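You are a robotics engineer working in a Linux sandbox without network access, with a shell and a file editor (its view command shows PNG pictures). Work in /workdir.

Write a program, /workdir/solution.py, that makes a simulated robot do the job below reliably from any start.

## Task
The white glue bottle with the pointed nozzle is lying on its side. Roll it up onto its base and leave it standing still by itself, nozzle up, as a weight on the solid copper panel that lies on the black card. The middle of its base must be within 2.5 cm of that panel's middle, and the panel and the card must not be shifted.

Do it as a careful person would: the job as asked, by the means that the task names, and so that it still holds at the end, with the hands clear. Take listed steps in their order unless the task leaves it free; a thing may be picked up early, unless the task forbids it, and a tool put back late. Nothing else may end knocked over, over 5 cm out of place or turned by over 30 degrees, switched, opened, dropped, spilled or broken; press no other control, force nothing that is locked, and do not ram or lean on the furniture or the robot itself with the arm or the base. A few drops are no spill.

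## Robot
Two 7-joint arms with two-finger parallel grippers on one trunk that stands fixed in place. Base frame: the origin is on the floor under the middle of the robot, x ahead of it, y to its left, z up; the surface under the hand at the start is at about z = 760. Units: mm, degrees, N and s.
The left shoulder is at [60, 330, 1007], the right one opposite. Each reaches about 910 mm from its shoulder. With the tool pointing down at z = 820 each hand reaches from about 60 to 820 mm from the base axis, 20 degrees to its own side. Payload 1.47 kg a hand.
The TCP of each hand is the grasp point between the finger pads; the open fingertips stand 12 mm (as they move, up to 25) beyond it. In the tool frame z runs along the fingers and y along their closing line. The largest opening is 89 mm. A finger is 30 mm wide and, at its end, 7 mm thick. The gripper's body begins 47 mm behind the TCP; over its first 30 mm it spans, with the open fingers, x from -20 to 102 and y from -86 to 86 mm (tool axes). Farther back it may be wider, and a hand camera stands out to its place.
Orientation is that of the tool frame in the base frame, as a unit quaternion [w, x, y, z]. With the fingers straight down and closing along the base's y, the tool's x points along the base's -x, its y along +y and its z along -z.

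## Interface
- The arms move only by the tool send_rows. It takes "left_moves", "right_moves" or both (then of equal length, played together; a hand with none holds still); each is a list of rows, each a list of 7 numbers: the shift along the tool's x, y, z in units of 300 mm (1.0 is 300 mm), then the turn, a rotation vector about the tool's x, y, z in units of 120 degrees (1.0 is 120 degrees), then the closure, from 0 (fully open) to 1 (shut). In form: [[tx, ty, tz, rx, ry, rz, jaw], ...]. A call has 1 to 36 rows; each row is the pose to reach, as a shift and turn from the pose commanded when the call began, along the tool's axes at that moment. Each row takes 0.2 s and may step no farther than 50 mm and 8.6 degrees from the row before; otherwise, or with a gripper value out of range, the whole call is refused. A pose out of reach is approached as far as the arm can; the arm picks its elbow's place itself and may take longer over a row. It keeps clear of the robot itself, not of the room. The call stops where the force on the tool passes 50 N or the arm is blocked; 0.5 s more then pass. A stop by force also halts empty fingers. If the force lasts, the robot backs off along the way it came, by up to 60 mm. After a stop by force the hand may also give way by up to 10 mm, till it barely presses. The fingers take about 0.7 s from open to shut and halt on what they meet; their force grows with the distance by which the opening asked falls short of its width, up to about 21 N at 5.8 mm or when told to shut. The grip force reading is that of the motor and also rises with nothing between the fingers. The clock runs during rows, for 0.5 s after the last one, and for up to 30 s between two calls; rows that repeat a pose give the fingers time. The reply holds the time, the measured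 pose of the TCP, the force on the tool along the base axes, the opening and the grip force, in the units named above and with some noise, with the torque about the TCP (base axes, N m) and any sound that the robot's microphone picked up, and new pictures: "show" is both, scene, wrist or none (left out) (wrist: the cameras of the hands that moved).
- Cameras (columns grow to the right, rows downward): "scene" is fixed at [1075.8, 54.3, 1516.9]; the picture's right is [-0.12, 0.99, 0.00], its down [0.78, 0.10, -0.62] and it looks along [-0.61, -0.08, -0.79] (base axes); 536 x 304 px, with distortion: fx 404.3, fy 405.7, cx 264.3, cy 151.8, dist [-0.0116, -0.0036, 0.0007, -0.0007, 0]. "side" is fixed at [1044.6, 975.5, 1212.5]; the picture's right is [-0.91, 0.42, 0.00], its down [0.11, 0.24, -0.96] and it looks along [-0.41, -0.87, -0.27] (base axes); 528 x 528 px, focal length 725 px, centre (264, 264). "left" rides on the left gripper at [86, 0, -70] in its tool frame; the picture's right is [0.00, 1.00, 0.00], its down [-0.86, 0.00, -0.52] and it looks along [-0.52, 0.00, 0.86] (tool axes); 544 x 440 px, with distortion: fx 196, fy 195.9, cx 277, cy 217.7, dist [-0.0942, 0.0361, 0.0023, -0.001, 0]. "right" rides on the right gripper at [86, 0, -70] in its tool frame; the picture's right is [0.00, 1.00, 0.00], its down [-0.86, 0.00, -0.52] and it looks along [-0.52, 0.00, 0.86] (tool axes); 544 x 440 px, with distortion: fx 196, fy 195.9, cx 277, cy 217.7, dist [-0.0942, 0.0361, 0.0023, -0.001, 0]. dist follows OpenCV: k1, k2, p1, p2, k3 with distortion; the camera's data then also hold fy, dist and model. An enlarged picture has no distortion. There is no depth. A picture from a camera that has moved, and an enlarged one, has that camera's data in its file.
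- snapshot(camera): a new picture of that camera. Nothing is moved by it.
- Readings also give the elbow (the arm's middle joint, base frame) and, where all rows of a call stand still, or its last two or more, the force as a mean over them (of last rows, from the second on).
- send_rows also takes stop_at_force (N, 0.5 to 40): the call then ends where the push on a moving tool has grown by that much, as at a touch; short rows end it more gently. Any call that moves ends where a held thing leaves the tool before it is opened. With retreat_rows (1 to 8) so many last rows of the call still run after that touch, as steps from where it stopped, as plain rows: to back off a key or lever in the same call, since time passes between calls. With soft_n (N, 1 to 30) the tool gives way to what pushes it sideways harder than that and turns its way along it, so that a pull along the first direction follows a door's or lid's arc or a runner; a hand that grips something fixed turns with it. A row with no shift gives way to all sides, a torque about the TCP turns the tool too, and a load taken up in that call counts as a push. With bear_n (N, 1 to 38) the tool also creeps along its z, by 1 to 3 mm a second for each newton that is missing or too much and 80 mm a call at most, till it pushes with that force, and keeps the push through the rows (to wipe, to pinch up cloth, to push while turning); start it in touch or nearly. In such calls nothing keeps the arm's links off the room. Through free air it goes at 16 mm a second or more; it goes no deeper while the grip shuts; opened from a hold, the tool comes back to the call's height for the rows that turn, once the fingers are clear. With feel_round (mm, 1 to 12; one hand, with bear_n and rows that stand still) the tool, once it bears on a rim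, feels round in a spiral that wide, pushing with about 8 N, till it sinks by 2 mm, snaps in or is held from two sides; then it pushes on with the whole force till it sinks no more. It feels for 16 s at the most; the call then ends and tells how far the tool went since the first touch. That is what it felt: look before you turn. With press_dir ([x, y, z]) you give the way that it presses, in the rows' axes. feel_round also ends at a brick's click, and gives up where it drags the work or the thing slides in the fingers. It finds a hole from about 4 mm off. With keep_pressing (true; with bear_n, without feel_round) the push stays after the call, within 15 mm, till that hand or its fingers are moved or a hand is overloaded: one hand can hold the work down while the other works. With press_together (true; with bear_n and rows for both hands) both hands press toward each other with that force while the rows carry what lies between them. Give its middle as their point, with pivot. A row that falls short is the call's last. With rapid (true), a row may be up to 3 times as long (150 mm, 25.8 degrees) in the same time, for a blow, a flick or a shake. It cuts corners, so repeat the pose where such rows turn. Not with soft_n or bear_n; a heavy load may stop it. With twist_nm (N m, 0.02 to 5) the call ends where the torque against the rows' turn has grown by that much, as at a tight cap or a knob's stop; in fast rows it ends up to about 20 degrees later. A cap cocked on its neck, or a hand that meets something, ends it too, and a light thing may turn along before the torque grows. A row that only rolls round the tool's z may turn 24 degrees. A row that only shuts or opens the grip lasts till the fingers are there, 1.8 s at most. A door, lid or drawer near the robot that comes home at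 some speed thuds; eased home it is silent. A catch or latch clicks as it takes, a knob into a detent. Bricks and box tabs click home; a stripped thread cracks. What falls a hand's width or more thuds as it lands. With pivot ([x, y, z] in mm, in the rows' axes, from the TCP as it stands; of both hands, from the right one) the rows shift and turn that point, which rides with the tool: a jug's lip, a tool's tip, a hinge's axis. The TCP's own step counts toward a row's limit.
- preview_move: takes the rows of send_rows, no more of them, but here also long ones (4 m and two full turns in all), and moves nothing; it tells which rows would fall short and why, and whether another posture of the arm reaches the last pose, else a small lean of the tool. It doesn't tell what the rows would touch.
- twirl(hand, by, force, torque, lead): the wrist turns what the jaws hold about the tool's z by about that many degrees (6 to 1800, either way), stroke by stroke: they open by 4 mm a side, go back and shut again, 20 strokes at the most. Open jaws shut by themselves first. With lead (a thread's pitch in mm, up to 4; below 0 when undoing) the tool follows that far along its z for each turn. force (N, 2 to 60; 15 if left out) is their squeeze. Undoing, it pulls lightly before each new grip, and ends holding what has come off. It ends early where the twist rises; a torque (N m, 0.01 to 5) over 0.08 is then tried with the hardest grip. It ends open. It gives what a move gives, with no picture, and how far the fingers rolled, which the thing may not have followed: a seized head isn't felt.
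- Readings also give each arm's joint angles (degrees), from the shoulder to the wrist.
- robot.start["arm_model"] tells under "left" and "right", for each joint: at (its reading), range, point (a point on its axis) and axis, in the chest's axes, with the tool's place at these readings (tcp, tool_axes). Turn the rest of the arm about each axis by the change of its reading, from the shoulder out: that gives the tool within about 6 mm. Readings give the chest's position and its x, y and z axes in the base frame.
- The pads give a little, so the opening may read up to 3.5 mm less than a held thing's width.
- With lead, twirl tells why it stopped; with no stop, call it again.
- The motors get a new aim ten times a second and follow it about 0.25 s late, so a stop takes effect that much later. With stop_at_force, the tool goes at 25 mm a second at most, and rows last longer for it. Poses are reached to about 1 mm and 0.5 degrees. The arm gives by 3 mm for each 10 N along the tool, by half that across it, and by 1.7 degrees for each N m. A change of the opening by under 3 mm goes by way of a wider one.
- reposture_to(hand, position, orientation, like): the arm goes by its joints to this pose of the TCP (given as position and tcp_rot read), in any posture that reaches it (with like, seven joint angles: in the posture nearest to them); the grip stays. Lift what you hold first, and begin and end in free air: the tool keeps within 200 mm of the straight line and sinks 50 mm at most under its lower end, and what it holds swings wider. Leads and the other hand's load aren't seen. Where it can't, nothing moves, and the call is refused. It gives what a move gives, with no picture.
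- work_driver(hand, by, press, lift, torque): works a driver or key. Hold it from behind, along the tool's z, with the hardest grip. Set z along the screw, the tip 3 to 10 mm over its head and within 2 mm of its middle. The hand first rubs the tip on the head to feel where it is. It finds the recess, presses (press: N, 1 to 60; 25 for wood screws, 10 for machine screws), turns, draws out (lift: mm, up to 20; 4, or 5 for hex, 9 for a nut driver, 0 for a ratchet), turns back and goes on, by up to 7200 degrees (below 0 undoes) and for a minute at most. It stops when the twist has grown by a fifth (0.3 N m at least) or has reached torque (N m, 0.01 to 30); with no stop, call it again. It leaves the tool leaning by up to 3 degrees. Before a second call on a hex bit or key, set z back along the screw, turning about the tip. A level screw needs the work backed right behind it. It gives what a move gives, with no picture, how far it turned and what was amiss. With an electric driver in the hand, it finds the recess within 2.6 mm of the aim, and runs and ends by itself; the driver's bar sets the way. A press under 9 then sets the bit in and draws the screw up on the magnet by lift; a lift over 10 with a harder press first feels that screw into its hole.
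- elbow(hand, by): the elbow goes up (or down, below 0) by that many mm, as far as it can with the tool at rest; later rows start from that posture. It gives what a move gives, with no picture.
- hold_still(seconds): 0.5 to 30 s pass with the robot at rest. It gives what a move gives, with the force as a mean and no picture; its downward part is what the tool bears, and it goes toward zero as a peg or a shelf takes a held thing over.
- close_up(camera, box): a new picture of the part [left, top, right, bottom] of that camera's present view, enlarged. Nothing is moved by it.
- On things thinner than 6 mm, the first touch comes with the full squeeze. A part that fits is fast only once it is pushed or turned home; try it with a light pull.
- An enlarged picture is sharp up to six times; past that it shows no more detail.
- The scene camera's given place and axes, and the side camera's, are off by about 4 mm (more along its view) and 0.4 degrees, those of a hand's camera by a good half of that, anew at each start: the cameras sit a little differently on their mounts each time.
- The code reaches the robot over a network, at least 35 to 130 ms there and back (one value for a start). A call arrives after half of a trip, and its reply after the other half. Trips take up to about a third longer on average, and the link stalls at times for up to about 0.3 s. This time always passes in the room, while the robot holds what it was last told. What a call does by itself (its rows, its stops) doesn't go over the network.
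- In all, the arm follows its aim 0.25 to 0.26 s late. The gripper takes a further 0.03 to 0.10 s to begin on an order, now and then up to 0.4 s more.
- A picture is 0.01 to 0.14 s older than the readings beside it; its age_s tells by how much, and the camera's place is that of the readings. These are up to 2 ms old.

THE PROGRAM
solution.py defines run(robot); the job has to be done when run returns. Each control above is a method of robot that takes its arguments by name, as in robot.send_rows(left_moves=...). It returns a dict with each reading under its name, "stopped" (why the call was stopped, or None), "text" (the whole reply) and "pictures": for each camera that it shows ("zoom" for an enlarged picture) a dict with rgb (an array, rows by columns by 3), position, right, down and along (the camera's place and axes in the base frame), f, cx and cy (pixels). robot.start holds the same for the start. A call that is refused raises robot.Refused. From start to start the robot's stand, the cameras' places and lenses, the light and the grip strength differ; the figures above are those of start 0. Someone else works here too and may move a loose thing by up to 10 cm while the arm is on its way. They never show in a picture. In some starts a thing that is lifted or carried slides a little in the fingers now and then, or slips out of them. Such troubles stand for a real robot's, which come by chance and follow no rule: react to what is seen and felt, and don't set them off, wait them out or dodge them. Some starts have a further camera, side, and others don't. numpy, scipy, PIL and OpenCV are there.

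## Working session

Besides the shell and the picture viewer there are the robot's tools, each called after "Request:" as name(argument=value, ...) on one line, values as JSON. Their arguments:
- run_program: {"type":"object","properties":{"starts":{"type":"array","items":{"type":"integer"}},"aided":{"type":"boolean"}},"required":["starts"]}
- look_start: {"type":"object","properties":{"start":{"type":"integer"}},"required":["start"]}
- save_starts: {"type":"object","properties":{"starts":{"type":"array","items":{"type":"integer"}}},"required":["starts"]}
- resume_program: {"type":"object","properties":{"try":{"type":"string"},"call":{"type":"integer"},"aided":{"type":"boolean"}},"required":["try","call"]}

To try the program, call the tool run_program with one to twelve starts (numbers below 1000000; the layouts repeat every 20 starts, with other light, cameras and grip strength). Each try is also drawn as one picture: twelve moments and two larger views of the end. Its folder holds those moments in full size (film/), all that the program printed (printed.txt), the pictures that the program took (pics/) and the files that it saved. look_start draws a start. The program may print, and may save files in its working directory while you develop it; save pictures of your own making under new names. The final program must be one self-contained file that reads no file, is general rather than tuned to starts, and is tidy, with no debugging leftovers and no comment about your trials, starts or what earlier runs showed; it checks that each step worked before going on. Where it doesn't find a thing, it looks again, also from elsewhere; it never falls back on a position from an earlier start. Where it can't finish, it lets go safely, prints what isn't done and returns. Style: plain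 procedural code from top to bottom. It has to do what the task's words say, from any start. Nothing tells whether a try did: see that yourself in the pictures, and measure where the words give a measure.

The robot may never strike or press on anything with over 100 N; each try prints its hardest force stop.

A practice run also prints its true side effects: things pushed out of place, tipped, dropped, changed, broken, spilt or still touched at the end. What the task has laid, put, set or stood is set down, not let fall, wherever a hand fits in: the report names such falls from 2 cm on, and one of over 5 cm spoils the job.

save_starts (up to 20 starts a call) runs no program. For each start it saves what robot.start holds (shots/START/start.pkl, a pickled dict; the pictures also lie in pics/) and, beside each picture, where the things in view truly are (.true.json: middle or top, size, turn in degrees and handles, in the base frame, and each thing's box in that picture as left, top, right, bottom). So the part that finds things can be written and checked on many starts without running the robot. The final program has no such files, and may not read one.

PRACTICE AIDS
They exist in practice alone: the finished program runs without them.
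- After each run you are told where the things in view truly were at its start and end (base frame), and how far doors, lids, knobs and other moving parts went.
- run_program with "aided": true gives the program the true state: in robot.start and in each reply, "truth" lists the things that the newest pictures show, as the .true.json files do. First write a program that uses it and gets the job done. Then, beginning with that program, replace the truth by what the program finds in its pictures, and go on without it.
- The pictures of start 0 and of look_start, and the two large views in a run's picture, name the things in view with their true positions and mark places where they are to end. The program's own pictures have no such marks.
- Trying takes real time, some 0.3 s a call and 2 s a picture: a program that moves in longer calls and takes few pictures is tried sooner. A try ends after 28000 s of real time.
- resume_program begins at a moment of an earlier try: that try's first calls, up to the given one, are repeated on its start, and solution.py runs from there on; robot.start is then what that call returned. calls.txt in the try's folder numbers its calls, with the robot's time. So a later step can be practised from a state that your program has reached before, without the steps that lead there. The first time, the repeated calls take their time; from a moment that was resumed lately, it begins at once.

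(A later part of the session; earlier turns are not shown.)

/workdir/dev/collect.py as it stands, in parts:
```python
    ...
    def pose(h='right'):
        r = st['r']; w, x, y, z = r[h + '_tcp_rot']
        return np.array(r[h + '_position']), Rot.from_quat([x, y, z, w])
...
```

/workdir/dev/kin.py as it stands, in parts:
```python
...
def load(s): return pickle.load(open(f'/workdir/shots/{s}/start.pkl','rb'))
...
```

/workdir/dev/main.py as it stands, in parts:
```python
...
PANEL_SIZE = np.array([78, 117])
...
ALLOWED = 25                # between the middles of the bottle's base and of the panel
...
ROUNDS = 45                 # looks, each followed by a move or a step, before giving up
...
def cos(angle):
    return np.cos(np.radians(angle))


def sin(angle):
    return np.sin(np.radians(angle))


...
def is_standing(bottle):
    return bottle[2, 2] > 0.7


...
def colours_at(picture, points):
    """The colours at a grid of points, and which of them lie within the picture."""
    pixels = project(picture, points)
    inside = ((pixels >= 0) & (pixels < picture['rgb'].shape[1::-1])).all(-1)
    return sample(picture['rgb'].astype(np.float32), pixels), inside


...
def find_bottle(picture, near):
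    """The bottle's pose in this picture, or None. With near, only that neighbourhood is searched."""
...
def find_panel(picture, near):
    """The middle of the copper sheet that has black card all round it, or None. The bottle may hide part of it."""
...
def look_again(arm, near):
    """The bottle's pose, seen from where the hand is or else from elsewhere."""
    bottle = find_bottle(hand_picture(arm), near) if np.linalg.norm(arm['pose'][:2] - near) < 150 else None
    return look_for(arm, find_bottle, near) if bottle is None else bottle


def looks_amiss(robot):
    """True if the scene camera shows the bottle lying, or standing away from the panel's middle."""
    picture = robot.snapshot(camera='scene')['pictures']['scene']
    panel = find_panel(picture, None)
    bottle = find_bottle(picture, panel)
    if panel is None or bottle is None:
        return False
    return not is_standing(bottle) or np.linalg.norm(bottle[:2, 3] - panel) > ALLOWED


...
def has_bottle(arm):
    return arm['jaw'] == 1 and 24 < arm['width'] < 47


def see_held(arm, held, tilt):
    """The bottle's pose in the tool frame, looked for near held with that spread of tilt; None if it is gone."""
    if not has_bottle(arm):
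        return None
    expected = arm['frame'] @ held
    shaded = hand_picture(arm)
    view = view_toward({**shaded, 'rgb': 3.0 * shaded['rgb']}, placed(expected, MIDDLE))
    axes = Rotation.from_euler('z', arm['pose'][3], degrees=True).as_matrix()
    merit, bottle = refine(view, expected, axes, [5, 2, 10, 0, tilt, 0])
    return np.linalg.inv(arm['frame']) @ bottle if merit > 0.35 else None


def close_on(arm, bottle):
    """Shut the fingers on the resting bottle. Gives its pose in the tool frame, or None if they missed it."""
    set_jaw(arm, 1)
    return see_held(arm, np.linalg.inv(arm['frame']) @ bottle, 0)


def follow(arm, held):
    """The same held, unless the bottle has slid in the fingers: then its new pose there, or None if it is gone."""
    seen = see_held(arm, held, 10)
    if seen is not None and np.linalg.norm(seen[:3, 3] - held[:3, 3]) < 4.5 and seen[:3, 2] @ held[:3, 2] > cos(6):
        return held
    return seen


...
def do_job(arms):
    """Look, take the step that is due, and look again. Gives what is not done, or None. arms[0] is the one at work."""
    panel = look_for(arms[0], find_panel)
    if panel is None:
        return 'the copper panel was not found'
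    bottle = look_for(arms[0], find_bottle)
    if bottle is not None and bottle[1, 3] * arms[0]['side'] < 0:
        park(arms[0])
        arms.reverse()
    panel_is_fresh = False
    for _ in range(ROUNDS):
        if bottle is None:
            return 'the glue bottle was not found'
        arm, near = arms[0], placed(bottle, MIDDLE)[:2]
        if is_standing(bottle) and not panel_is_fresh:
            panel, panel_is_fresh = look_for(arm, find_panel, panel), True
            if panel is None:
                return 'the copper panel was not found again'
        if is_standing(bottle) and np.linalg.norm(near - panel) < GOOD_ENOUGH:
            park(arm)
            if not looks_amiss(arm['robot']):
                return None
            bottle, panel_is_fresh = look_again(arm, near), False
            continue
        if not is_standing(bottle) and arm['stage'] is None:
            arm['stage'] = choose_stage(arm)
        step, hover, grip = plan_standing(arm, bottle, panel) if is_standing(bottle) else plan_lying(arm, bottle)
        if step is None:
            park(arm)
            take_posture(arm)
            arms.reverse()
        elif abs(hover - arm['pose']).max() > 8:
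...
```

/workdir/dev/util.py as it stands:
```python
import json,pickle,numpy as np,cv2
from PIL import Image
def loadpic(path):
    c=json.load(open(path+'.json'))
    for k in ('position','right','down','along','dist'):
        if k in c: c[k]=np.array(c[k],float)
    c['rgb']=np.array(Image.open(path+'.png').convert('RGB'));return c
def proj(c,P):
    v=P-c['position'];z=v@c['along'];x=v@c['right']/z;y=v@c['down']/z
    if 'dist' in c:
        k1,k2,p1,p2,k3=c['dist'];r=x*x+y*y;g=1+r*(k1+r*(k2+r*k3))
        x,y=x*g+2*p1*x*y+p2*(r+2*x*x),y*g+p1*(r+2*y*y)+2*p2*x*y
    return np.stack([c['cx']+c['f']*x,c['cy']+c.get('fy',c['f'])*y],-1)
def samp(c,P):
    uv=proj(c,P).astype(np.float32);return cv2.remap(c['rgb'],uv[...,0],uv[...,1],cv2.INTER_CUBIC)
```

Request:
run_program(starts=[80,81,82,83,84,85,86,87], aided=true)

```text
start 80: the program ran to its end; ended at 244 s after 141 calls; force stops 0; side effects: none; picture: runs/011_start80/film.png
truly, at the start (base frame, mm): craft glue bottle middle [758.0, -145.0, 780.0], turned -99.0 degrees; copper spacer panel middle [637.0, 95.0, 766.0], turned -93.0 degrees; black card panel middle [637.0, 97.0, 765.0], turned -94.0 degrees; copper art deco frame middle [646.0, -4.0, 765.0], turned -95.0 degrees; long copper strip middle [674.0, 288.0, 765.0], turned 100.0 degrees; short copper strip middle [680.0, 312.0, 766.0], turned 68.0 degrees; white background panel middle [665.0, -300.0, 760.0], turned -92.0 degrees; glass craft mat middle [741.0, 97.0, 762.0], turned -90.0 degrees; clear glue cap middle [777.0, 211.0, 781.0], turned -90.0 degrees; cream card base middle [625.0, -455.0, 760.0], turned -88.0 degrees; cream greeting label middle [755.0, -285.0, 760.0], turned -87.0 degrees
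truly, at the end (base frame, mm): craft glue bottle middle [637.0, 95.0, 823.0], turned -85.0 degrees; copper spacer panel middle [637.0, 95.0, 766.0], turned -93.0 degrees; cream card base middle [625.0, -455.0, 760.0], turned -88.0 degrees
truly, parts that move: short lamp head turns from -60 (shut) to 60 (open) degrees: 0 at the start, 0 to 0 on the way, 0 at the end; tweezer leg turns from 0 (shut) to 4 (open) degrees: -0 at the start, -0 to -0 on the way, -0 at the end
CASE ('shift', (-77, 64), 36)
PREPARED TRUE [678.0, -70.0, 780.0] yaw 32.0 tilt 90 foot 764.0
The glue bottle stands on the copper panel.

start 81: the program ran to its end; ended at 207 s after 136 calls; force stops 1, the hardest at 50 N; side effects: none; picture: runs/011_start81/film.png
truly, at the start (base frame, mm): craft glue bottle middle [808.0, -195.0, 780.0], turned -99.0 degrees; copper spacer panel middle [687.0, 45.0, 766.0], turned -93.0 degrees; black card panel middle [687.0, 47.0, 765.0], turned -94.0 degrees; white background panel middle [715.0, -350.0, 760.0], turned -92.0 degrees; copper art deco frame middle [696.0, -54.0, 765.0], turned -95.0 degrees; cream card base middle [675.0, -505.0, 760.0], turned -88.0 degrees; cream greeting label middle [805.0, -335.0, 760.0], turned -87.0 degrees; glass craft mat middle [791.0, 47.0, 762.0], turned -90.0 degrees
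truly, at the end (base frame, mm): craft glue bottle middle [685.0, 45.0, 823.0], turned -88.0 degrees; copper spacer panel middle [687.0, 45.0, 766.0], turned -93.0 degrees
truly, parts that move: tweezer leg turns from 0 (shut) to 4 (open) degrees: -0 at the start, -0 to -0 on the way, -0 at the end
CASE ('shift', (20, -95), -35)
PREPARED TRUE [823.0, -249.0, 780.0] yaw -22.0 tilt 90 foot 764.0
The glue bottle stands on the copper panel.

start 82: the program ran to its end; ended at 227 s after 146 calls; force stops 0; side effects: none; picture: runs/011_start82/film.png
truly, at the start (base frame, mm): craft glue bottle middle [808.0, -145.0, 780.0], turned -99.0 degrees; copper spacer panel middle [687.0, 95.0, 766.0], turned -93.0 degrees; black card panel middle [687.0, 97.0, 765.0], turned -94.0 degrees; long copper strip middle [724.0, 288.0, 765.0], turned 100.0 degrees; copper art deco frame middle [696.0, -4.0, 765.0], turned -95.0 degrees; clear glue cap middle [827.0, 211.0, 781.0], turned -90.0 degrees; glass craft mat middle [791.0, 97.0, 762.0], turned -90.0 degrees; white background panel middle [715.0, -300.0, 760.0], turned -92.0 degrees
truly, at the end (base frame, mm): craft glue bottle middle [689.0, 96.0, 823.0], turned -82.0 degrees; copper spacer panel middle [687.0, 95.0, 766.0], turned -94.0 degrees; cream card base middle [675.0, -455.0, 760.0], turned -88.0 degrees
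truly, parts that move: tweezer leg turns from 0 (shut) to 4 (open) degrees: -0 at the start, -0 to 0.4 on the way, -0 at the end
CASE ('shift', (65, -55), -15)
PREPARED TRUE [848.0, -189.0, 780.0] yaw -20.0 tilt 90 foot 764.0
The glue bottle stands on the copper panel.

start 83: the program ran to its end; ended at 238 s after 142 calls; force stops 0; side effects: none; picture: runs/011_start83/film.png
truly, at the start (base frame, mm): craft glue bottle middle [758.0, -145.0, 780.0], turned -99.0 degrees; copper spacer panel middle [637.0, 95.0, 766.0], turned -93.0 degrees; black card panel middle [637.0, 97.0, 765.0], turned -94.0 degrees; white background panel middle [665.0, -300.0, 760.0], turned -92.0 degrees; copper art deco frame middle [646.0, -4.0, 765.0], turned -95.0 degrees; cream card base middle [625.0, -455.0, 760.0], turned -88.0 degrees; glass craft mat middle [741.0, 97.0, 762.0], turned -90.0 degrees
truly, at the end (base frame, mm): craft glue bottle middle [638.0, 97.0, 823.0], turned -85.0 degrees; copper spacer panel middle [637.0, 95.0, 766.0], turned -93.0 degrees; cream card base middle [625.0, -455.0, 760.0], turned -88.0 degrees
truly, parts that move: tweezer leg turns from 0 (shut) to 4 (open) degrees: -0 at the start, -0 to -0 on the way, -0 at the end
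CASE ('shift', (-60, -80), -45)
PREPARED TRUE [682.0, -252.0, 777.0] yaw -57.0 tilt 94 foot 758.0
The glue bottle stands on the copper panel.

start 84: the program ran to its end; ended at 213 s after 127 calls; force stops 0; side effects: none; picture: runs/011_start84/film.png
truly, at the start (base frame, mm): craft glue bottle middle [808.0, -195.0, 780.0], turned -99.0 degrees; copper spacer panel middle [687.0, 45.0, 766.0], turned -93.0 degrees; black card panel middle [687.0, 47.0, 765.0], turned -94.0 degrees; white background panel middle [715.0, -350.0, 760.0], turned -92.0 degrees; copper art deco frame middle [696.0, -54.0, 765.0], turned -95.0 degrees; cream card base middle [675.0, -505.0, 760.0], turned -88.0 degrees; cream greeting label middle [805.0, -335.0, 760.0], turned -87.0 degrees; glass craft mat middle [791.0, 47.0, 762.0], turned -90.0 degrees; clear glue cap middle [827.0, 161.0, 781.0], turned -90.0 degrees; kraft gift tag middle [805.0, -435.0, 760.0], turned -94.0 degrees
truly, at the end (base frame, mm): craft glue bottle middle [687.0, 45.0, 823.0], turned -91.0 degrees; copper spacer panel middle [687.0, 45.0, 766.0], turned -94.0 degrees
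truly, parts that move: tweezer leg turns from 0 (shut) to 4 (open) degrees: -0 at the start, -0 to -0 on the way, -0 at the end
CASE ('blind',)
PREPARED TRUE [808.0, -195.0, 780.0] yaw -9.0 tilt 90 foot 764.0
The glue bottle stands on the copper panel.

start 85: the program ran to its end; ended at 246 s after 140 calls; force stops 0; side effects: none; picture: runs/011_start85/film.png
truly, at the start (base frame, mm): craft glue bottle middle [808.0, -145.0, 780.0], turned -99.0 degrees; copper spacer panel middle [687.0, 95.0, 766.0], turned -93.0 degrees; white background panel middle [715.0, -300.0, 760.0], turned -92.0 degrees; black card panel middle [687.0, 97.0, 765.0], turned -94.0 degrees; copper art deco frame middle [696.0, -4.0, 765.0], turned -95.0 degrees; long copper strip middle [724.0, 288.0, 765.0], turned 100.0 degrees
truly, at the end (base frame, mm): craft glue bottle middle [685.0, 95.0, 823.0], turned -85.0 degrees; copper spacer panel middle [687.0, 95.0, 766.0], turned -93.0 degrees
truly, parts that move: tweezer leg turns from 0 (shut) to 4 (open) degrees: -0 at the start, -0 to -0 on the way, -0 at the end
CASE ('shift', (-63, 59), 34)
PREPARED TRUE [737.0, -70.0, 780.0] yaw 24.0 tilt 90 foot 764.0
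The glue bottle stands on the copper panel.

start 86: the program ran to its end; ended at 295 s after 154 calls; force stops 0; side effects: none; picture: runs/011_start86/film.png
truly, at the start (base frame, mm): craft glue bottle middle [758.0, -145.0, 780.0], turned -99.0 degrees; copper spacer panel middle [637.0, 95.0, 766.0], turned -93.0 degrees; black card panel middle [637.0, 97.0, 765.0], turned -94.0 degrees; long copper strip middle [674.0, 288.0, 765.0], turned 100.0 degrees; copper art deco frame middle [646.0, -4.0, 765.0], turned -95.0 degrees; glass craft mat middle [741.0, 97.0, 762.0], turned -90.0 degrees; clear glue cap middle [777.0, 211.0, 781.0], turned -90.0 degrees; white background panel middle [665.0, -300.0, 760.0], turned -92.0 degrees; copper tree base middle [830.0, 160.0, 766.0], turned -63.0 degrees; wide copper tree tier middle [835.0, 172.0, 765.0], turned -30.0 degrees; copper offcut middle [813.0, 305.0, 766.0], turned 70.0 degrees; copper tree top middle [852.0, 144.0, 765.0], turned -63.0 degrees; cream card base middle [625.0, -455.0, 760.0], turned -88.0 degrees; cream greeting label middle [755.0, -285.0, 760.0], turned -87.0 degrees; copper offcut middle [848.0, 310.0, 767.0], turned 117.0 degrees; copper offcut middle [866.0, 299.0, 766.0], turned 86.0 degrees
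truly, at the end (base frame, mm): craft glue bottle middle [636.0, 96.0, 823.0], turned -82.0 degrees; copper spacer panel middle [637.0, 95.0, 766.0], turned -93.0 degrees; cream card base middle [625.0, -455.0, 760.0], turned -88.0 degrees
truly, parts that move: tweezer leg turns from 0 (shut) to 4 (open) degrees: -0 at the start, -0 to -0 on the way, -0 at the end
CASE ('shift', (-10, 100), 10)
PREPARED TRUE [744.0, -39.0, 780.0] yaw -20.0 tilt 90 foot 764.0
The glue bottle stands on the copper panel.

start 87: the program ran to its end; ended at 308 s after 178 calls; force stops 0; side effects: none; picture: runs/011_start87/film.png
truly, at the start (base frame, mm): craft glue bottle middle [808.0, -195.0, 780.0], turned -99.0 degrees; copper spacer panel middle [687.0, 45.0, 766.0], turned -93.0 degrees; black card panel middle [687.0, 47.0, 765.0], turned -94.0 degrees; white background panel middle [715.0, -350.0, 760.0], turned -92.0 degrees; copper art deco frame middle [696.0, -54.0, 765.0], turned -95.0 degrees
truly, at the end (base frame, mm): craft glue bottle middle [684.0, 46.0, 823.0], turned -97.0 degrees; copper spacer panel middle [687.0, 45.0, 766.0], turned -93.0 degrees
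truly, parts that move: tweezer leg turns from 0 (shut) to 4 (open) degrees: -0 at the start, -0 to -0 on the way, -0 at the end
CASE ('topple', 260)
PREPARED TRUE [427.0, -169.0, 817.0] yaw 7.0 tilt 0 foot 760.0
The glue bottle stands on the copper panel.
```

```bash
cd /workdir; grep -n -B6 -A3 "50 N\|blocked\|passed" runs/011_start81/log.txt | cut -c1-230 | head -30; grep -n PREPARED runs/011_start81/log.txt; for s in 80 82 83 84 85 86; do echo == $s; awk '/PREPARED/{f=1} f' runs/011_start$s/log.txt | grep -E "^(find_bottle|draw_near|roll_up|carry|straddle|find_panel)|preview|REACH|left the tool" | awk '/roll_up/{exit} 1' | cut -c1-150 ; done
```

```text
23-   send r t=27.1 [788.4, -188.8, 832.6] w 88.8 F [0.1, -0.6, 1.5] J [   6   51   10   70  -22   42 -146]  
24-   send r t=29.3 [789.2, -188.1, 793.2] w 88.8 F [0.3, 0.8, 0.3] J [   6   55    9   70  -24   38 -144]  
25-   send r t=31.7 [788.7, -188.7, 781.8] w 88.8 F [-0.8, 0.3, 0.1] J [   6   55    9   71  -24   36 -143] stopped in row 9 (right hand): the force on the tool changed by as much as was asked; the commanded  
26-   send r t=32.6 [788.4, -189.0, 795.6] w 88.8 F [0.1, 0.1, -0.2] J [   6   54   10   71  -23   38 -145]  
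27-straddle t=32.6 (4.2s) 765.393386400684 cam 0.0
28-   send r t=34.0 [788.6, -188.7, 795.6] w 40.5 F [0.8, -1.0, -0.2] J [   6   54   10   70  -23   39 -145]  
29:   send r t=35.7 [795.9, -255.6, 822.9] w 0.0 F [0.7, 0.5, 0.7] J [   6   53    4   67  -21   46 -130] stopped in row 6 (right hand): the force on the tool passed its limit at 50 N (the readings are from 
30-   send r t=36.5 [796.6, -254.1, 822.8] w 81.2 F [0.2, 0.2, 0.4] J [   6   53    4   67  -21   46 -129]  
31-   send r t=38.0 [773.8, -241.5, 893.2] w 88.9 F [0.7, 0.0, 1.0] J [   7   43    5   72  -21   51 -129]  
32-put_down t=38.0 (1.6s) [ 795.9 -255.6]
34:PREPARED TRUE [823.0, -249.0, 780.0] yaw -22.0 tilt 90 foot 764.0
== 80
find_panel t=73.9 (0.4s) [639.2  93.1] [637.0, 95.0, 766.0]
find_bottle t=73.9 (57.0s) [675.  -71.3 772.1] hd 32 tilt 90 spin -0.0 merit 1.40 TRUE [678.0, -70.0, 780.0] yaw 32.0 tilt 90 foot 764.0
find_bottle t=101.7 (4.0s) [680. -71. 780.] hd 32 tilt 90 spin -0.0 merit 1.49 TRUE [678.0, -70.0, 780.0] yaw 32.0 tilt 90 foot 764.0
straddle t=110.3 (4.7s) 765.4775842988495 cam 0.0
draw_near t=121.5 (14.5s) None
find_bottle t=127.2 (3.6s) [ 475.1 -136.5  774.9] hd -6 tilt 90 spin -0.0 merit 1.75 TRUE [476.0, -135.0, 775.0] yaw -6.0 tilt 90 foot 759.0
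find_bottle t=133.1 (6.3s) [ 474.6 -136.6  775. ] hd -6 tilt 90 spin -0.0 merit 1.78 TRUE [476.0, -135.0, 775.0] yaw -6.0 tilt 90 foot 759.0
straddle t=142.6 (4.2s) 760.2081169079631 cam -1.2
== 82
find_panel t=59.9 (0.4s) [685.   90.3] [687.0, 95.0, 766.0]
find_bottle t=59.9 (24.1s) [ 845.2 -184.9  769.8] hd -20 tilt 90 spin -0.0 merit 1.41 TRUE [848.0, -189.0, 780.0] yaw -20.0 tilt 90 foot 764.0
   preview right hand would fall short: row 3, 4, 5 (row 3: the arm is stretched; short by 41.0 mm and 2.0 degrees; another posture of the arm reaches
find_bottle t=76.4 (3.6s) [ 857.1 -191.2  774.8] hd -20 tilt 90 spin -0.0 merit 1.56 TRUE [848.0, -189.0, 780.0] yaw -20.0 tilt 90 foot 764.0
   preview right hand would fall short: row 1, 2 (row 1: the arm is stretched; short by 15.0 mm and 7.0 degrees; another posture of the arm reaches th
find_bottle t=79.1 (4.4s) [ 856.7 -190.7  775.3] hd -20 tilt 90 spin -0.0 merit 1.56 TRUE [848.0, -189.0, 780.0] yaw -20.0 tilt 90 foot 764.0
   preview right hand would fall short: row 1, 2, 3 (row 1: the arm is stretched; short by 4.0 mm and 10.0 degrees; another posture of the arm reaches
straddle t=86.7 (3.8s) 769.093386400684 cam 0.0
draw_near t=105.2 (16.5s) None
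find_bottle t=111.1 (5.9s) [ 512.3 -121.7  770.3] hd -3 tilt 90 spin -0.0 merit 1.73 TRUE [504.0, -122.0, 775.0] yaw -4.0 tilt 90 foot 759.0
find_bottle t=117.6 (8.0s) [ 502.  -120.8  766.4] hd -3 tilt 90 spin -0.0 merit 1.78 TRUE [504.0, -122.0, 775.0] yaw -4.0 tilt 90 foot 759.0
find_bottle t=120.9 (8.0s) [ 502. -121.  766.] hd -3 tilt 90 spin -0.0 merit 1.76 TRUE [504.0, -122.0, 775.0] yaw -4.0 tilt 90 foot 759.0
straddle t=130.0 (3.9s) 760.2081169079631 cam -10.4
== 83
find_panel t=60.5 (0.2s) [633.8  94.3] [637.0, 95.0, 766.0]
find_bottle t=60.5 (54.1s) [ 676.5 -271.2  767.3] hd -54 tilt 90 spin -0.0 merit 0.83 TRUE [682.0, -252.0, 777.0] yaw -57.0 tilt 94 foot 758.0
find_bottle t=94.9 (4.0s) [ 682.7 -252.9  777.3] hd -58 tilt 90 spin -0.0 merit 1.45 TRUE [682.0, -252.0, 777.0] yaw -57.0 tilt 94 foot 758.0
find_bottle t=97.7 (6.4s) [ 681.9 -253.2  776.2] hd -57 tilt 90 spin -0.0 merit 1.43 TRUE [682.0, -252.0, 777.0] yaw -57.0 tilt 94 foot 758.0
straddle t=106.0 (3.6s) 764.7775842988495 cam 0.0
draw_near t=118.2 (13.1s) None
find_bottle t=123.5 (8.5s) [ 473.3 -136.8  775.1] hd -4 tilt 90 spin -0.0 merit 1.76 TRUE [474.0, -137.0, 775.0] yaw -4.0 tilt 90 foot 759.0
find_bottle t=130.1 (6.4s) [ 472.5 -136.5  774.6] hd -4 tilt 90 spin -0.0 merit 1.79 TRUE [474.0, -137.0, 775.0] yaw -4.0 tilt 90 foot 759.0
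straddle t=139.4 (4.7s) 760.2081169079631 cam -1.6
== 84
find_panel t=30.8 (0.6s) [685.9  43.9] [687.0, 45.0, 766.0]
find_bottle t=31.8 (74.8s) [ 826.9 -196.2  773.7] hd -9 tilt 90 spin -0.0 merit 0.91 TRUE [808.0, -195.0, 780.0] yaw -9.0 tilt 90 foot 764.0
   preview right hand would fall short: row 3, 4 (row 3: the arm is stretched; short by 16.0 mm and 1.0 degrees; another posture of the arm reaches th
find_bottle t=67.3 (3.7s) [ 809.  -195.4  780. ] hd -9 tilt 90 spin -0.0 merit 1.59 TRUE [808.0, -195.0, 780.0] yaw -9.0 tilt 90 foot 764.0
find_bottle t=70.2 (5.4s) [ 808.8 -195.1  779.2] hd -9 tilt 90 spin -0.0 merit 1.56 TRUE [808.0, -195.0, 780.0] yaw -9.0 tilt 90 foot 764.0
straddle t=78.8 (3.9s) 765.3775842988495 cam 0.0
draw_near t=94.0 (13.7s) None
find_bottle t=99.6 (8.2s) [ 508.3 -121.9  773.9] hd -3 tilt 90 spin -0.0 merit 1.77 TRUE [507.0, -122.0, 775.0] yaw -3.0 tilt 90 foot 759.0
find_bottle t=105.5 (8.2s) [ 506.  -121.6  774.4] hd -3 tilt 90 spin -0.0 merit 1.79 TRUE [507.0, -122.0, 775.0] yaw -3.0 tilt 90 foot 759.0
straddle t=114.3 (3.7s) 760.1081169079632 cam -1.8
== 85
find_panel t=63.8 (0.2s) [685.1 102.1] [687.0, 95.0, 766.0]
find_bottle t=63.8 (75.3s) [730.1 -64.6 775. ] hd 24 tilt 90 spin -0.0 merit 1.24 TRUE [737.0, -70.0, 780.0] yaw 24.0 tilt 90 foot 764.0
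find_bottle t=100.6 (7.7s) [ 691.2 -143.   778.4] hd -15 tilt 90 spin -0.0 merit 1.68 TRUE [691.0, -142.0, 780.0] yaw -15.0 tilt 90 foot 764.0
find_bottle t=107.8 (4.7s) [ 691.3 -143.5  777.9] hd -15 tilt 90 spin -0.0 merit 1.59 TRUE [691.0, -142.0, 780.0] yaw -15.0 tilt 90 foot 764.0
straddle t=115.8 (4.5s) 765.2775842988495 cam 0.0
draw_near t=125.7 (14.6s) None
find_bottle t=132.1 (5.7s) [ 507.5 -121.3  773. ] hd -6 tilt 90 spin -0.0 merit 1.75 TRUE [508.0, -120.0, 775.0] yaw -6.0 tilt 90 foot 759.0
find_bottle t=138.1 (4.2s) [ 504.4 -121.3  773.6] hd -6 tilt 90 spin -0.0 merit 1.77 TRUE [508.0, -120.0, 775.0] yaw -6.0 tilt 90 foot 759.0
straddle t=146.8 (4.7s) 760.2081169079631 cam -2.7
== 86
find_panel t=62.8 (0.6s) [632.1 104.2] [637.0, 95.0, 766.0]
find_bottle t=62.8 (68.4s) [739.5 -25.6 773. ] hd -20 tilt 90 spin -0.0 merit 0.97 TRUE [744.0, -39.0, 780.0] yaw -20.0 tilt 90 foot 764.0
find_bottle t=98.2 (7.4s) [743.7 -36.6 780.4] hd -20 tilt 90 spin -0.0 merit 1.59 TRUE [744.0, -39.0, 780.0] yaw -20.0 tilt 90 foot 764.0
find_bottle t=101.1 (2.6s) [742.8 -36.3 781. ] hd -20 tilt 90 spin -0.0 merit 1.64 TRUE [744.0, -39.0, 780.0] yaw -20.0 tilt 90 foot 764.0
straddle t=110.5 (5.7s) 765.3775842988495 cam 0.0
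draw_near t=124.9 (19.0s) None
find_bottle t=130.3 (4.8s) [ 477.7 -131.5  775.9] hd -3 tilt 90 spin -0.0 merit 1.72 TRUE [480.0, -135.0, 775.0] yaw -3.0 tilt 90 foot 759.0
find_bottle t=136.4 (4.2s) [ 478.1 -132.   777.5] hd -3 tilt 90 spin -0.0 merit 1.78 TRUE [480.0, -135.0, 775.0] yaw -3.0 tilt 90 foot 759.0
straddle t=145.8 (5.1s) 760.4081169079632 cam 1.2
```

```bash
cd /workdir; python3 - <<'E'
s=open('dev/main.py').read()
def rep(a,b):
    global s
    assert s.count(a)==1,(s.count(a),a)
    s=s.replace(a,b)
rep('''    """The bottle's pose in the tool frame, looked for near held with that spread of tilt; None if it is gone."""
    if not has_bottle(arm):
        return None
''','''    """The bottle's pose in the tool frame, looked for near held with that spread of tilt; None if it is not seen."""
''')
rep('''    return see_held(arm, np.linalg.inv(arm['frame']) @ bottle, 0)
''','''    return see_held(arm, np.linalg.inv(arm['frame']) @ bottle, 0) if has_bottle(arm) else None
''')
rep('''    """The same held, unless the bottle has slid in the fingers: then its new pose there, or None if it is gone."""
    seen = see_held(arm, held, 10)
    if seen is not None and np.linalg.norm(seen[:3, 3] - held[:3, 3]) < 4.5 and seen[:3, 2] @ held[:3, 2] > cos(6):
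        return held
''','''    """The same held, unless the bottle is seen to have slid in the fingers: then its new pose. None if it is gone."""
    if not has_bottle(arm):
        return None
    seen = see_held(arm, held, 10)
    if seen is None or (np.linalg.norm(seen[:3, 3] - held[:3, 3]) < 4.5 and seen[:3, 2] @ held[:3, 2] > cos(6)):
        return held
''')
rep('''    bottle = find_bottle(picture, panel)
    if panel is None or bottle is None:
        return False
    return not is_standing(bottle) or np.linalg.norm(bottle[:2, 3] - panel) > ALLOWED
''','''    bottle = None if panel is None else find_bottle(picture, panel)
    return bottle is not None and (not is_standing(bottle) or np.linalg.norm(bottle[:2, 3] - panel) > ALLOWED)
''')
rep("    panel_is_fresh = False\n    for _ in range(ROUNDS):","    panel_is_fresh = doubted = False\n    for _ in range(ROUNDS):")
rep('''            if not looks_amiss(arm['robot']):
                return None
            bottle, panel_is_fresh = look_again(arm, near), False
''','''            if doubted or not looks_amiss(arm['robot']):
                return None
            bottle, panel_is_fresh, doubted = look_again(arm, near), False, True
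''')
open('dev/main.py','w').write(s)
E
awk 'length>120{print FILENAME": "FNR": "length}' dev/main.py
python3 - <<'E'
import glob,re,numpy as np
D=[]
for f in sorted(glob.glob('/workdir/runs/0[01]*/log.txt')):
    L=open(f).read().split('\n')
    for i,l in enumerate(L):
        if l.startswith('carry') and i+1<len(L):
            prev=[x for x in L[:i] if x.startswith('   send')][-1]
            z=lambda x: float(re.search(r'\[(.*?)\]',x)[1].split(',')[2])
            D.append(round(z(prev)-z(L[i+1]),1))
print(sorted(D))
E
sed -n '/^# Finding the panel/,/^# Moving a hand/p;/^# Looking/,/^# The three steps/p' dev/main.py
```

```text
[-0.1, -0.1, 0.0, 9.9, 11.1, 12.1, 12.2, 12.3, 12.7, 12.7, 12.7, 13.1, 13.2, 13.3, 13.4, 13.5, 13.5, 13.6, 13.7, 13.8, 13.9, 13.9, 14.0, 14.2, 14.3, 14.3, 14.4, 14.4, 14.4, 14.4, 14.4, 14.5, 14.6, 15.5, 15.6, 15.6, 15.7, 15.8, 16.4, 16.5]
# Finding the panel and a bare spot

def find_panel(picture, near):
    """The middle of the copper sheet that has black card all round it, or None. The bottle may hide part of it."""
    places, rgb, seen = plan_view(picture, PANEL_TOP)
    red, green, blue = cv2.split(rgb)
    lit = seen & (red > 42) & (red > 0.45 * cv2.dilate(red, disc(5)))
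    warm, glaring = red > 1.25 * blue + 12, (red > 0.8 * red.max()) & (red > 0.97 * blue)
    black = np.float32(seen & (cv2.erode(rgb.max(2), disc(5)) < 58))
    contours, panels = [], []
    for copper in warm, warm | glaring:
        mask = cv2.morphologyEx(np.uint8(lit & copper), cv2.MORPH_OPEN, disc(3))
        contours += cv2.findContours(mask, cv2.RETR_LIST, cv2.CHAIN_APPROX_SIMPLE)[0]
    for contour in contours:
        centre, size, angle = cv2.minAreaRect(contour)
        filled = cv2.contourArea(cv2.convexHull(contour)) > 0.7 * size[0] * size[1]
        if not filled or abs(2 * np.sort(size) - PANEL_SIZE - 2).max() > 12:
            continue
        corners = cv2.boxPoints((centre, (size[0] + 5, size[1] + 5), angle))
        border = sample(black, np.linspace(corners, np.roll(corners, 1, 0), 15))
        colour = np.median(rgb[contour[:, 0, 1], contour[:, 0, 0]], axis=0)
        if border.mean() > 0.65 and colour[0] > 1.25 * colour[1] and colour[1] > 1.05 * colour[2]:
            panels.append(places[0, 0, :2] + 2 * np.array(centre[::-1]))
    return min(panels, key=lambda panel: 0 if near is None else np.linalg.norm(panel - near), default=None)


def clutter(picture, spot):
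    """How far the colours round spot differ from an even surface."""
    x, y = np.mgrid[-80:81:2, -90:91:2]
    rgb, inside = colours_at(picture, np.dstack([spot[0] + x, spot[1] + y, np.full(x.shape, DESK)]))
    tone = np.log(blur(rgb, 2) + 20)[inside]
    return abs(tone - np.median(tone, axis=0)).max() + 1 - inside.mean() if inside.any() else np.inf


# Moving a hand
# Looking

def hand_picture(arm):
    picture = arm['robot'].snapshot(camera=arm['hand'])['pictures'][arm['hand']]
    return {**picture, 'position': picture['position'] + arm['camera_error'] * picture['along']}


def picture_from_above(arm, spot):
    ray = spot - arm['shoulder']
    place = arm['shoulder'] + unit(ray) * np.clip(np.linalg.norm(ray), 380, 680)
    move(arm, route(arm, np.append(place, [CRUISE, easy_yaw(arm, place), 20])))
    return hand_picture(arm)


def pictures_of(arm, near):
    """New pictures, each with the place to search in it: first of near, if given, then of all the desk."""
    if near is not None:
        for aside in 0, 80:
            yield picture_from_above(arm, near + [0, aside * arm['side']]), near
        park(arm)
    for camera in 'scene', 'side':
        if camera in arm['robot'].start['pictures']:
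            yield arm['robot'].snapshot(camera=camera)['pictures'][camera], None
    for x, y in (420, 200), (650, 330), (700, 100), (620, -130), (420, -100):
        yield picture_from_above(arm, np.array([x, y * arm['side']])), None


def look_for(arm, finder, near=None):
    for picture, place in pictures_of(arm, near):
        found = finder(picture, place)
        if found is not None:
            return found
    return None


def look_again(arm, near):
    """The bottle's pose, seen from where the hand is or else from elsewhere."""
    bottle = find_bottle(hand_picture(arm), near) if np.linalg.norm(arm['pose'][:2] - near) < 150 else None
    return look_for(arm, find_bottle, near) if bottle is None else bottle


def looks_amiss(robot):
    """True if the scene camera shows the bottle lying, or standing away from the panel's middle."""
    picture = robot.snapshot(camera='scene')['pictures']['scene']
    panel = find_panel(picture, None)
    bottle = None if panel is None else find_bottle(picture, panel)
    return bottle is not None and (not is_standing(bottle) or np.linalg.norm(bottle[:2, 3] - panel) > ALLOWED)


def choose_stage(arm):
    """A bare spot at which this hand can roll the bottle up."""
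    spots = [arm['shoulder'] + reach * np.array([cos(angle), -arm['side'] * sin(angle)])
             for angle in (26, 38, 14, 2) for reach in (480, 445)]
    picture = picture_from_above(arm, spots[0])
    return min(spots, key=lambda spot: max(clutter(picture, spot), 0.4))


# Holding the bottle

def has_bottle(arm):
    return arm['jaw'] == 1 and 24 < arm['width'] < 47


def see_held(arm, held, tilt):
    """The bottle's pose in the tool frame, looked for near held with that spread of tilt; None if it is not seen."""
    expected = arm['frame'] @ held
    shaded = hand_picture(arm)
    view = view_toward({**shaded, 'rgb': 3.0 * shaded['rgb']}, placed(expected, MIDDLE))
    axes = Rotation.from_euler('z', arm['pose'][3], degrees=True).as_matrix()
    merit, bottle = refine(view, expected, axes, [5, 2, 10, 0, tilt, 0])
    return np.linalg.inv(arm['frame']) @ bottle if merit > 0.35 else None


def close_on(arm, bottle):
    """Shut the fingers on the resting bottle. Gives its pose in the tool frame, or None if they missed it."""
    set_jaw(arm, 1)
    return see_held(arm, np.linalg.inv(arm['frame']) @ bottle, 0) if has_bottle(arm) else None


def follow(arm, held):
    """The same held, unless the bottle is seen to have slid in the fingers: then its new pose. None if it is gone."""
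    if not has_bottle(arm):
        return None
    seen = see_held(arm, held, 10)
    if seen is None or (np.linalg.norm(seen[:3, 3] - held[:3, 3]) < 4.5 and seen[:3, 2] @ held[:3, 2] > cos(6)):
        return held
    return seen


def upright_lean(held):
    return np.degrees(np.arctan2(-held[0, 2], -held[2, 2]))


def fingertip_drop(lean, beyond):
    """How far below the TCP the fingers end, when their tips stand that far beyond it."""
    return beyond * cos(lean) + 15 * abs(sin(lean))


def straddle(arm, bottle, grip):
    """Lower the open fingers round the lying bottle and feel the surface. Gives its height, or None if amiss."""
    if not (move(arm, [raised(grip, 40)]) and move(arm, [grip], stop_at_force=4)):
        return None
    if move(arm, [raised(grip, -32)], step=1.5, stop_at_force=3):
        return None
    level = arm['pose'][2] - fingertip_drop(grip[4], 12)
    error = level + half_height(bottle) - bottle[2, 3]
    if abs(error) > 15:
        return None
    along = arm['frame'][:3, :3] @ [-0.52, 0, 0.86]
    if along[2] < -0.85:
        arm['camera_error'] += error / along[2]
        bottle[:3, 3] += error / along[2] * along
    move(arm, [raised(grip, level + fingertip_drop(grip[4], 24) + 3 - grip[2])])
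    return level


def put_down(arm):
    """Lower what the fingers hold till it rests, let go and draw back. Gives the place where the fingers were."""
    if has_bottle(arm):
        move(arm, [raised(arm['pose'], -56)], step=1, stop_at_force=2)
        set_jaw(arm, 0.4)
    place = arm['pose'][:2]
    set_jaw(arm, 0)
    move(arm, [backed(arm['pose'], BACK)], step=20)
    return place


# The three steps
```

```bash
cd /workdir; python3 - <<'E'
import glob,re,numpy as np
C=[]
for f in sorted(glob.glob('/workdir/runs/0[01]*/log.txt')):
    L=open(f).read().split('\n')
    c=[float(l.split('cam')[1]) for l in L if l.startswith('straddle')]
    if c:C.append(c[-1])
    for i,l in enumerate(L):
        if l.startswith('carry') and i+1<len(L):
            prev=[x for x in L[:i] if x.startswith('   send')][-1]
            z=lambda x: float(re.search(r'\[(.*?)\]',x)[1].split(',')[2])
            if z(prev)-z(L[i+1])<5: print(f); print('\n'.join(x[:190] for x in L[i-3:i+3]))
print(sorted(C),np.std(C))
E
cd dev; cat > t15.py <<'E'
import glob,json,numpy as np,cv2,main as m,pickle
from util import loadpic
def truth(s): return np.array({0:(637,95),1:(687,45),2:(687,95)}[s%20%3] if s%20<15 else (687,95))
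def lv(pic,P):
    c=m.find_panel(pic,P)
    if c is None: return None
    R=np.array([[m.cos(-3.5),-m.sin(-3.5)],[m.sin(-3.5),m.cos(-3.5)]])
    def at(pts):
        pts=np.array(pts,float)@R.T+c
        return m.colours_at(pic,np.hstack([pts,np.full((len(pts),1),766)])[None])[0][0]
    k=at([(x,y) for x in(-65,65) for y in(-40,-20,20,40)]+[(x,y) for x in(-50,-20,20,50) for y in(-46,46)]).max(1)
    r=at([(x,y) for x in(-48,-20,20,48) for y in(-32,32)])[:,0]
    return np.median(k),np.percentile(r,25)
G={}
for d in sorted(glob.glob('/workdir/runs/0[01]*')):
    P=truth(int(d.split('start')[1]))
    for j in sorted(glob.glob(d+'/pics/*.json')):
        c=json.load(open(j))
        if 'position' in c and ('right' in j or 'left' in j) and c['position'][2]>930 and np.linalg.norm(np.array(c['position'][:2])-P)<200 and '000_' not in j:
            G.setdefault('wrist',[]).append(lv(loadpic(j[:-5]),P))
for d in sorted(glob.glob('/workdir/shots/*')):
    p=pickle.load(open(d+'/start.pkl','rb'))['pictures']
    G.setdefault('scene',[]).append(lv(p['scene'],truth(int(d.split('/')[-1]))))
for k,v in G.items():
    A=np.array([x for x in v if x]);print(k,len(A),'card',np.percentile(A[:,0],[0,10,50,90,100]).round(),'copper red',np.percentile(A[:,1],[0,10,50,90,100]).round())
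E
python3 t15.py
```

```text
/workdir/runs/008_start62/log.txt
see_held t=224.0 (1.3s) [ 435.2 -204.1  817.6] hd 1 tilt 3 spin 0.0 d=[10.8 -0.2 16. ] up 37 merit 0.71 TRUE [436.0, -206.0, 817.0] yaw 170.0 tilt 0 foot 760.0
   send r t=225.8 [433.0, -207.2, 851.5] w 40.9 F [-0.3, 0.4, -0.1] J [   3  -11    9  156 -106    6  -64]  
see_held t=225.8 (1.4s) [ 439.9 -205.   818.7] hd 1 tilt 12 spin 0.0 d=[-1.8  0.3 21.2] up 25 merit 0.68 TRUE [442.0, -207.0, 818.0] yaw 172.0 tilt 3 foot 760.0
carry t=225.8 (12.0s) None
   send r t=227.5 [433.2, -207.1, 851.6] w 40.4 F [0.4, 0.0, -0.5] J [   3  -11    9  156 -107    6  -63] stopped in row 3 (right hand): the force on the tool changed by as much as was asked
   send r t=228.8 [432.1, -206.8, 851.5] w 53.7 F [0.7, -0.2, -0.4] J [   3  -11    9  156 -106    6  -64]  
/workdir/runs/011_start87/log.txt
see_held t=192.7 (1.7s) [ 427.4 -163.5  836.2] hd 8 tilt 0 spin 0.0 d=[-0.1 -0.1  0.1] up 41 merit 1.02 TRUE [426.0, -166.0, 839.0] yaw 6.0 tilt 1 foot 781.0
   send r t=196.0 [454.5, -141.7, 845.3] w 40.2 F [-0.4, 0.8, -0.9] J [  33   -2  -10  148 -118   12  -50] stopped in row 2 (right hand): the force on the tool changed by as much as was aske
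see_held t=196.0 (2.3s) [ 460.6 -138.   813.1] hd 7 tilt 2 spin 0.0 d=[15.9  0.2 16.7] up 43 merit 1.17 TRUE [457.0, -141.0, 817.0] yaw -2.0 tilt 0 foot 760.0
carry t=196.0 (17.9s) None
   send r t=197.6 [454.6, -141.9, 845.3] w 40.2 F [-0.8, -0.2, 0.8] J [  33   -2  -10  148 -118   12  -50] stopped in row 2 (right hand): the force on the tool changed by as much as was aske
   send r t=198.8 [454.4, -141.0, 845.5] w 53.6 F [0.6, 0.0, 0.0] J [  33   -2  -10  148 -117   12  -51]  
/workdir/runs/011_start87/log.txt
see_held t=227.5 (2.9s) [507.1 -96.9 814. ] hd -1 tilt 1 spin 0.0 d=[16.5 -0.9 16. ] up 41 merit 1.17 TRUE [505.0, -99.0, 817.0] yaw 9.0 tilt 0 foot 760.0
   send r t=229.8 [517.0, -88.5, 859.8] w 40.3 F [0.7, -0.2, 1.0] J [ 40   8 -11 135 -88  18 -68]  
see_held t=229.8 (1.8s) [523.5 -85.9 813.5] hd -1 tilt 0 spin 0.0 d=[12.3  0.7 18.2] up 41 merit 1.15 TRUE [522.0, -88.0, 817.0] yaw 9.0 tilt 0 foot 760.0
carry t=229.8 (26.4s) None
   send r t=231.4 [516.8, -88.6, 859.9] w 40.3 F [1.1, 0.7, -0.1] J [ 40   8 -11 135 -88  18 -68] stopped in row 2 (right hand): the force on the tool changed by as much as was asked; the co
   send r t=232.6 [516.8, -88.5, 859.8] w 54.1 F [-0.7, 0.9, 0.1] J [ 40   8 -11 135 -88  18 -68]  
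[-10.4, -10.3, -7.2, -6.6, -6.2, -5.3, -4.8, -4.8, -4.6, -4.2, -3.7, -3.4, -3.3, -3.3, -3.1, -3.0, -2.8, -2.7, -2.6, -2.5, -1.8, -1.7, -1.6, -1.4, -1.2, -1.2, -1.0, -0.9, -0.9, 0.1, 0.8, 1.2, 1.9, 2.0, 2.8] 3.003842437238528
wrist 102 card [13. 18. 22. 28. 35.] copper red [ 61.  77.  91. 120. 167.]
scene 60 card [13. 17. 21. 32. 50.] copper red [ 57.  68.  87. 183. 254.]
```

```bash
cd /workdir; python3 - <<'E'
s=open('dev/main.py').read()
def rep(a,b):
    global s
    assert s.count(a)==1,(s.count(a),a)
    s=s.replace(a,b)
rep("abs(2 * np.sort(size) - PANEL_SIZE - 2).max() > 12","abs(2 * np.sort(size) - PANEL_SIZE).max() > 14")
rep("    if abs(error) > 15:\n","    if abs(error) > 20:\n")
rep('''    """Lower the open fingers round the lying bottle and feel the surface. Gives its height, or None if amiss."""
''','''    """Lower the open fingers round the lying bottle and feel the surface. Gives its height, or None if amiss.

    Where the hand's camera looks steeply down, the touch also tells how far it sits off along its view.
    """
''')
open('dev/main.py','w').write(s)
E
cp dev/main.py solution.py; python3 -c "import solution"; awk 'length>120' solution.py; grep -nE "open\(|truth|debug|TODO|start [0-9]" solution.py; sed -n 1,48p solution.py; echo ...; sed -n '/^# Choosing the step/,$p' solution.py; cd dev; python3 t14.py
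```

```text
"""Roll the glue bottle up onto its base and stand it on the copper panel.

The lying bottle is drawn to a bare spot where the hand has room to turn, rolled up over the edge of its base,
gripped anew and set on the panel. A new look comes before every step and decides which step is due.

Units are mm and degrees, in the base frame. A hand's pose is [x, y, z, yaw, lean]: the fingers close level and
across the yaw, and lean from straight down toward it. The bottle's pose is a 4 x 4 frame with its origin in the
middle of the base, x across the wide side and z toward the nozzle.
"""
import cv2
import numpy as np
from scipy.spatial import cKDTree
from scipy.spatial.transform import Rotation

DESK = 760.0
PANEL_TOP = DESK + 6        # it lies on the card, and that on a mat
PANEL_SIZE = np.array([78, 117])
CRUISE = DESK + 175         # the hand travels here, clear of the standing bottle
CARRY = PANEL_TOP + 13      # height of the bottle's base on its way to the panel
SKIM = 2.5                  # gap under the bottle while it is drawn or rolled
BACK = 75                   # drawn back this far, the fingers are clear of the bottle
MOST_LEAN = 48              # any more would bring the hand's camera down on the desk
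CARD_RADIUS = 105           # this near the panel's middle, the bottle's base may be over the card
ALLOWED = 25                # between the middles of the bottle's base and of the panel
GOOD_ENOUGH = 15            # the same, less a margin for the cameras' errors
ROUNDS = 45                 # looks, each followed by a move or a step, before giving up
PARKED_JOINTS = [-20, -15, 0, 115, 0, 80, -150]
# Grips for drawing the bottle, the best first: the lean, and whether the hand faces the base rather than the nozzle.
DRAWING_GRIPS = [(10, False), (20, False), (25, False), (0, False), (-20, False),
                 (10, True), (25, True), (40, True), (-15, True)]

# The bottle's skin, as rings: height, half width, half thickness, squareness.
RINGS = np.array([
    [0, 19.5, 13.2, 2.6], [2, 21.6, 15, 2.6], [6, 22, 16.2, 2.6], [14, 21.2, 15.7, 2.6], [24, 19.9, 14.9, 2.6],
    [34, 19.3, 14.3, 2.6], [44, 19.2, 14.3, 2.6], [56, 19.6, 14.9, 2.6], [68, 20.7, 15.5, 2.6], [81.5, 20.6, 16, 2.6],
    [84, 18.2, 13.3, 2.4], [86.5, 8.5, 8.5, 2], [97.5, 8.5, 8.5, 2], [102, 4.2, 4.2, 2], [114, 1, 1, 2]])
# The print on its label, as bars: lower edge, upper edge, half width, darkness.
BARS = [(56.5, 65.5, 15.2, 1.1), (59, 62.2, 10.2, 0.55), (48, 52, 10.3, 0.45), (40.8, 45.3, 8.3, 0.45),
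        (35.3, 36.9, 6, 0.22), (32.2, 33.8, 10.3, 0.22), (22.5, 25.5, 5.7, 0.42)]
# The ways it can rest: tilt, spin about its axis, height of its middle, headings that look different.
RESTS = [(90, 90, 16, range(0, 360, 15)), (90, 0, 22, range(0, 360, 15)), (0, 90, 50, range(0, 180, 30))]
MIDDLE = np.array([0.0, 0.0, 50.0])
PIXELS_PER_MM = 2
COARSE, MEDIUM, FINE = 3.0, 1.5, 0.8


# Geometry

...
# Choosing the step

def lying_grip(arm, bottle, lean, flipped):
    """A grip on the lying bottle's waist, with the fingers leaning toward the nozzle, or the base if below 0."""
    x, y, z = placed(bottle, np.array([0, 0, 43 - 15 * sin(lean) / cos(lean)]))
    yaw = wrist_yaw(arm, np.array([x, y]), heading_of(bottle[:, 2]) + 180 * flipped)
    level = max(z - half_height(bottle), DESK)
    return np.array([x, y, level + fingertip_drop(lean, 24) + 3, yaw, -lean if flipped else lean])


def plan_lying(arm, bottle):
    """The step, the pose to look from and the grip for a lying bottle; no step if it is out of this hand's reach."""
    grip = lying_grip(arm, bottle, -45, False)
    if np.linalg.norm(placed(bottle, MIDDLE)[:2] - arm['stage']) < 45:
        edge = bottle[:3, 3] - [0, 0, half_height(bottle)]
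        goals = rolling(placed(np.linalg.inv(tool_frame(grip)), edge), edge, grip[3], -45, 45)
        if in_reach(arm, raised(grip, 40), [raised(grip, -15)] + goals):
            return 'roll up', raised(grip, 40), grip
    for lean, flipped in DRAWING_GRIPS:
        grip = lying_grip(arm, bottle, lean, flipped)
        if in_reach(arm, raised(grip, 40), [raised(grip, -15)] + draw_goals(arm, grip, bottle)):
            return 'draw near', raised(grip, 40), grip
    return None, None, None


def plan_standing(arm, bottle, panel):
    """The same for a standing bottle. A grip that faces one of its wide sides is liked best."""
    base = np.append(bottle[:2, 3], max(bottle[2, 3], DESK))
    point = placed(np.linalg.inv(tool_frame([0, 0, 0, 0, 40])), np.array([7, 0, -55]))
    end = holding(point, np.append(panel, CARRY), easy_yaw(arm, panel), 40)
    choices = [(wrist_yaw(arm, base, heading_of(bottle[:, 1]) + turn), turn % 180) for turn in (0, 90, 180, 270)]
    for yaw, _ in sorted(choices, key=lambda choice: abs(choice[0] - easy_yaw(arm, base)) + choice[1] / 2):
        grip = holding(point, base, yaw, 40)
        if in_reach(arm, backed(grip, BACK), [grip, end, raised(end, -20)]):
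            return 'carry', backed(grip, BACK), grip
    return None, None, None


def take_step(arm, step, bottle, grip, panel):
    if step == 'draw near':
        draw_near(arm, bottle, grip)
    elif step == 'roll up':
        roll_up(arm, bottle, grip)
    else:
        carry(arm, bottle, grip, panel)


def do_job(arms):
    """Look, take the step that is due, and look again. Gives what is not done, or None. arms[0] is the one at work."""
    panel = look_for(arms[0], find_panel)
    if panel is None:
        return 'the copper panel was not found'
    bottle = look_for(arms[0], find_bottle)
    if bottle is not None and bottle[1, 3] * arms[0]['side'] < 0:
        park(arms[0])
        arms.reverse()
    panel_is_fresh = doubted = False
    for _ in range(ROUNDS):
        if bottle is None:
            return 'the glue bottle was not found'
        arm, near = arms[0], placed(bottle, MIDDLE)[:2]
        if is_standing(bottle) and not panel_is_fresh:
            panel, panel_is_fresh = look_for(arm, find_panel, panel), True
            if panel is None:
                return 'the copper panel was not found again'
        if is_standing(bottle) and np.linalg.norm(near - panel) < GOOD_ENOUGH:
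            park(arm)
            if doubted or not looks_amiss(arm['robot']):
                return None
            bottle, panel_is_fresh, doubted = look_again(arm, near), False, True
            continue
        if not is_standing(bottle) and arm['stage'] is None:
            arm['stage'] = choose_stage(arm)
        step, hover, grip = plan_standing(arm, bottle, panel) if is_standing(bottle) else plan_lying(arm, bottle)
        if step is None:
            park(arm)
            take_posture(arm)
            arms.reverse()
        elif abs(hover - arm['pose']).max() > 8:
            move(arm, route(arm, hover))
        else:
            take_step(arm, step, bottle, grip, panel)
            near, panel_is_fresh = put_down(arm), False
        bottle = look_again(arms[0], near)
    return 'the bottle could not be stood on the middle of the panel'


def run(robot):
    arms = [new_arm(robot, 'right'), new_arm(robot, 'left')]
    for arm in arms[::-1]:
        take_posture(arm)
    try:
        problem = do_job(arms)
    except robot.Refused as refusal:
        problem = f'the robot refused a move ({refusal})'
    if problem is None:
        print('The glue bottle stands on the copper panel.')
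        return
    if arms[0]['jaw'] > 0:
        put_down(arms[0])
    park(arms[0])
    print(f'Not done: {problem}.')
runscene 77 75 mean [-1.2 -0.5] max 18.9 ['runs/008_start64/pics/165_scene.json', 'runs/008_start64/pics/229_scene.json']
wrist 64 62 mean [-0.6  0.1] max 6.2 ['runs/008_start60/pics/065_left.json', 'runs/008_start65/pics/079_left.json']
scene 60 60 mean [-1.6 -0.9] max 22.3 []
side 60 59 mean [-0.2 -0.1] max 18.3 ['shots/202']
```

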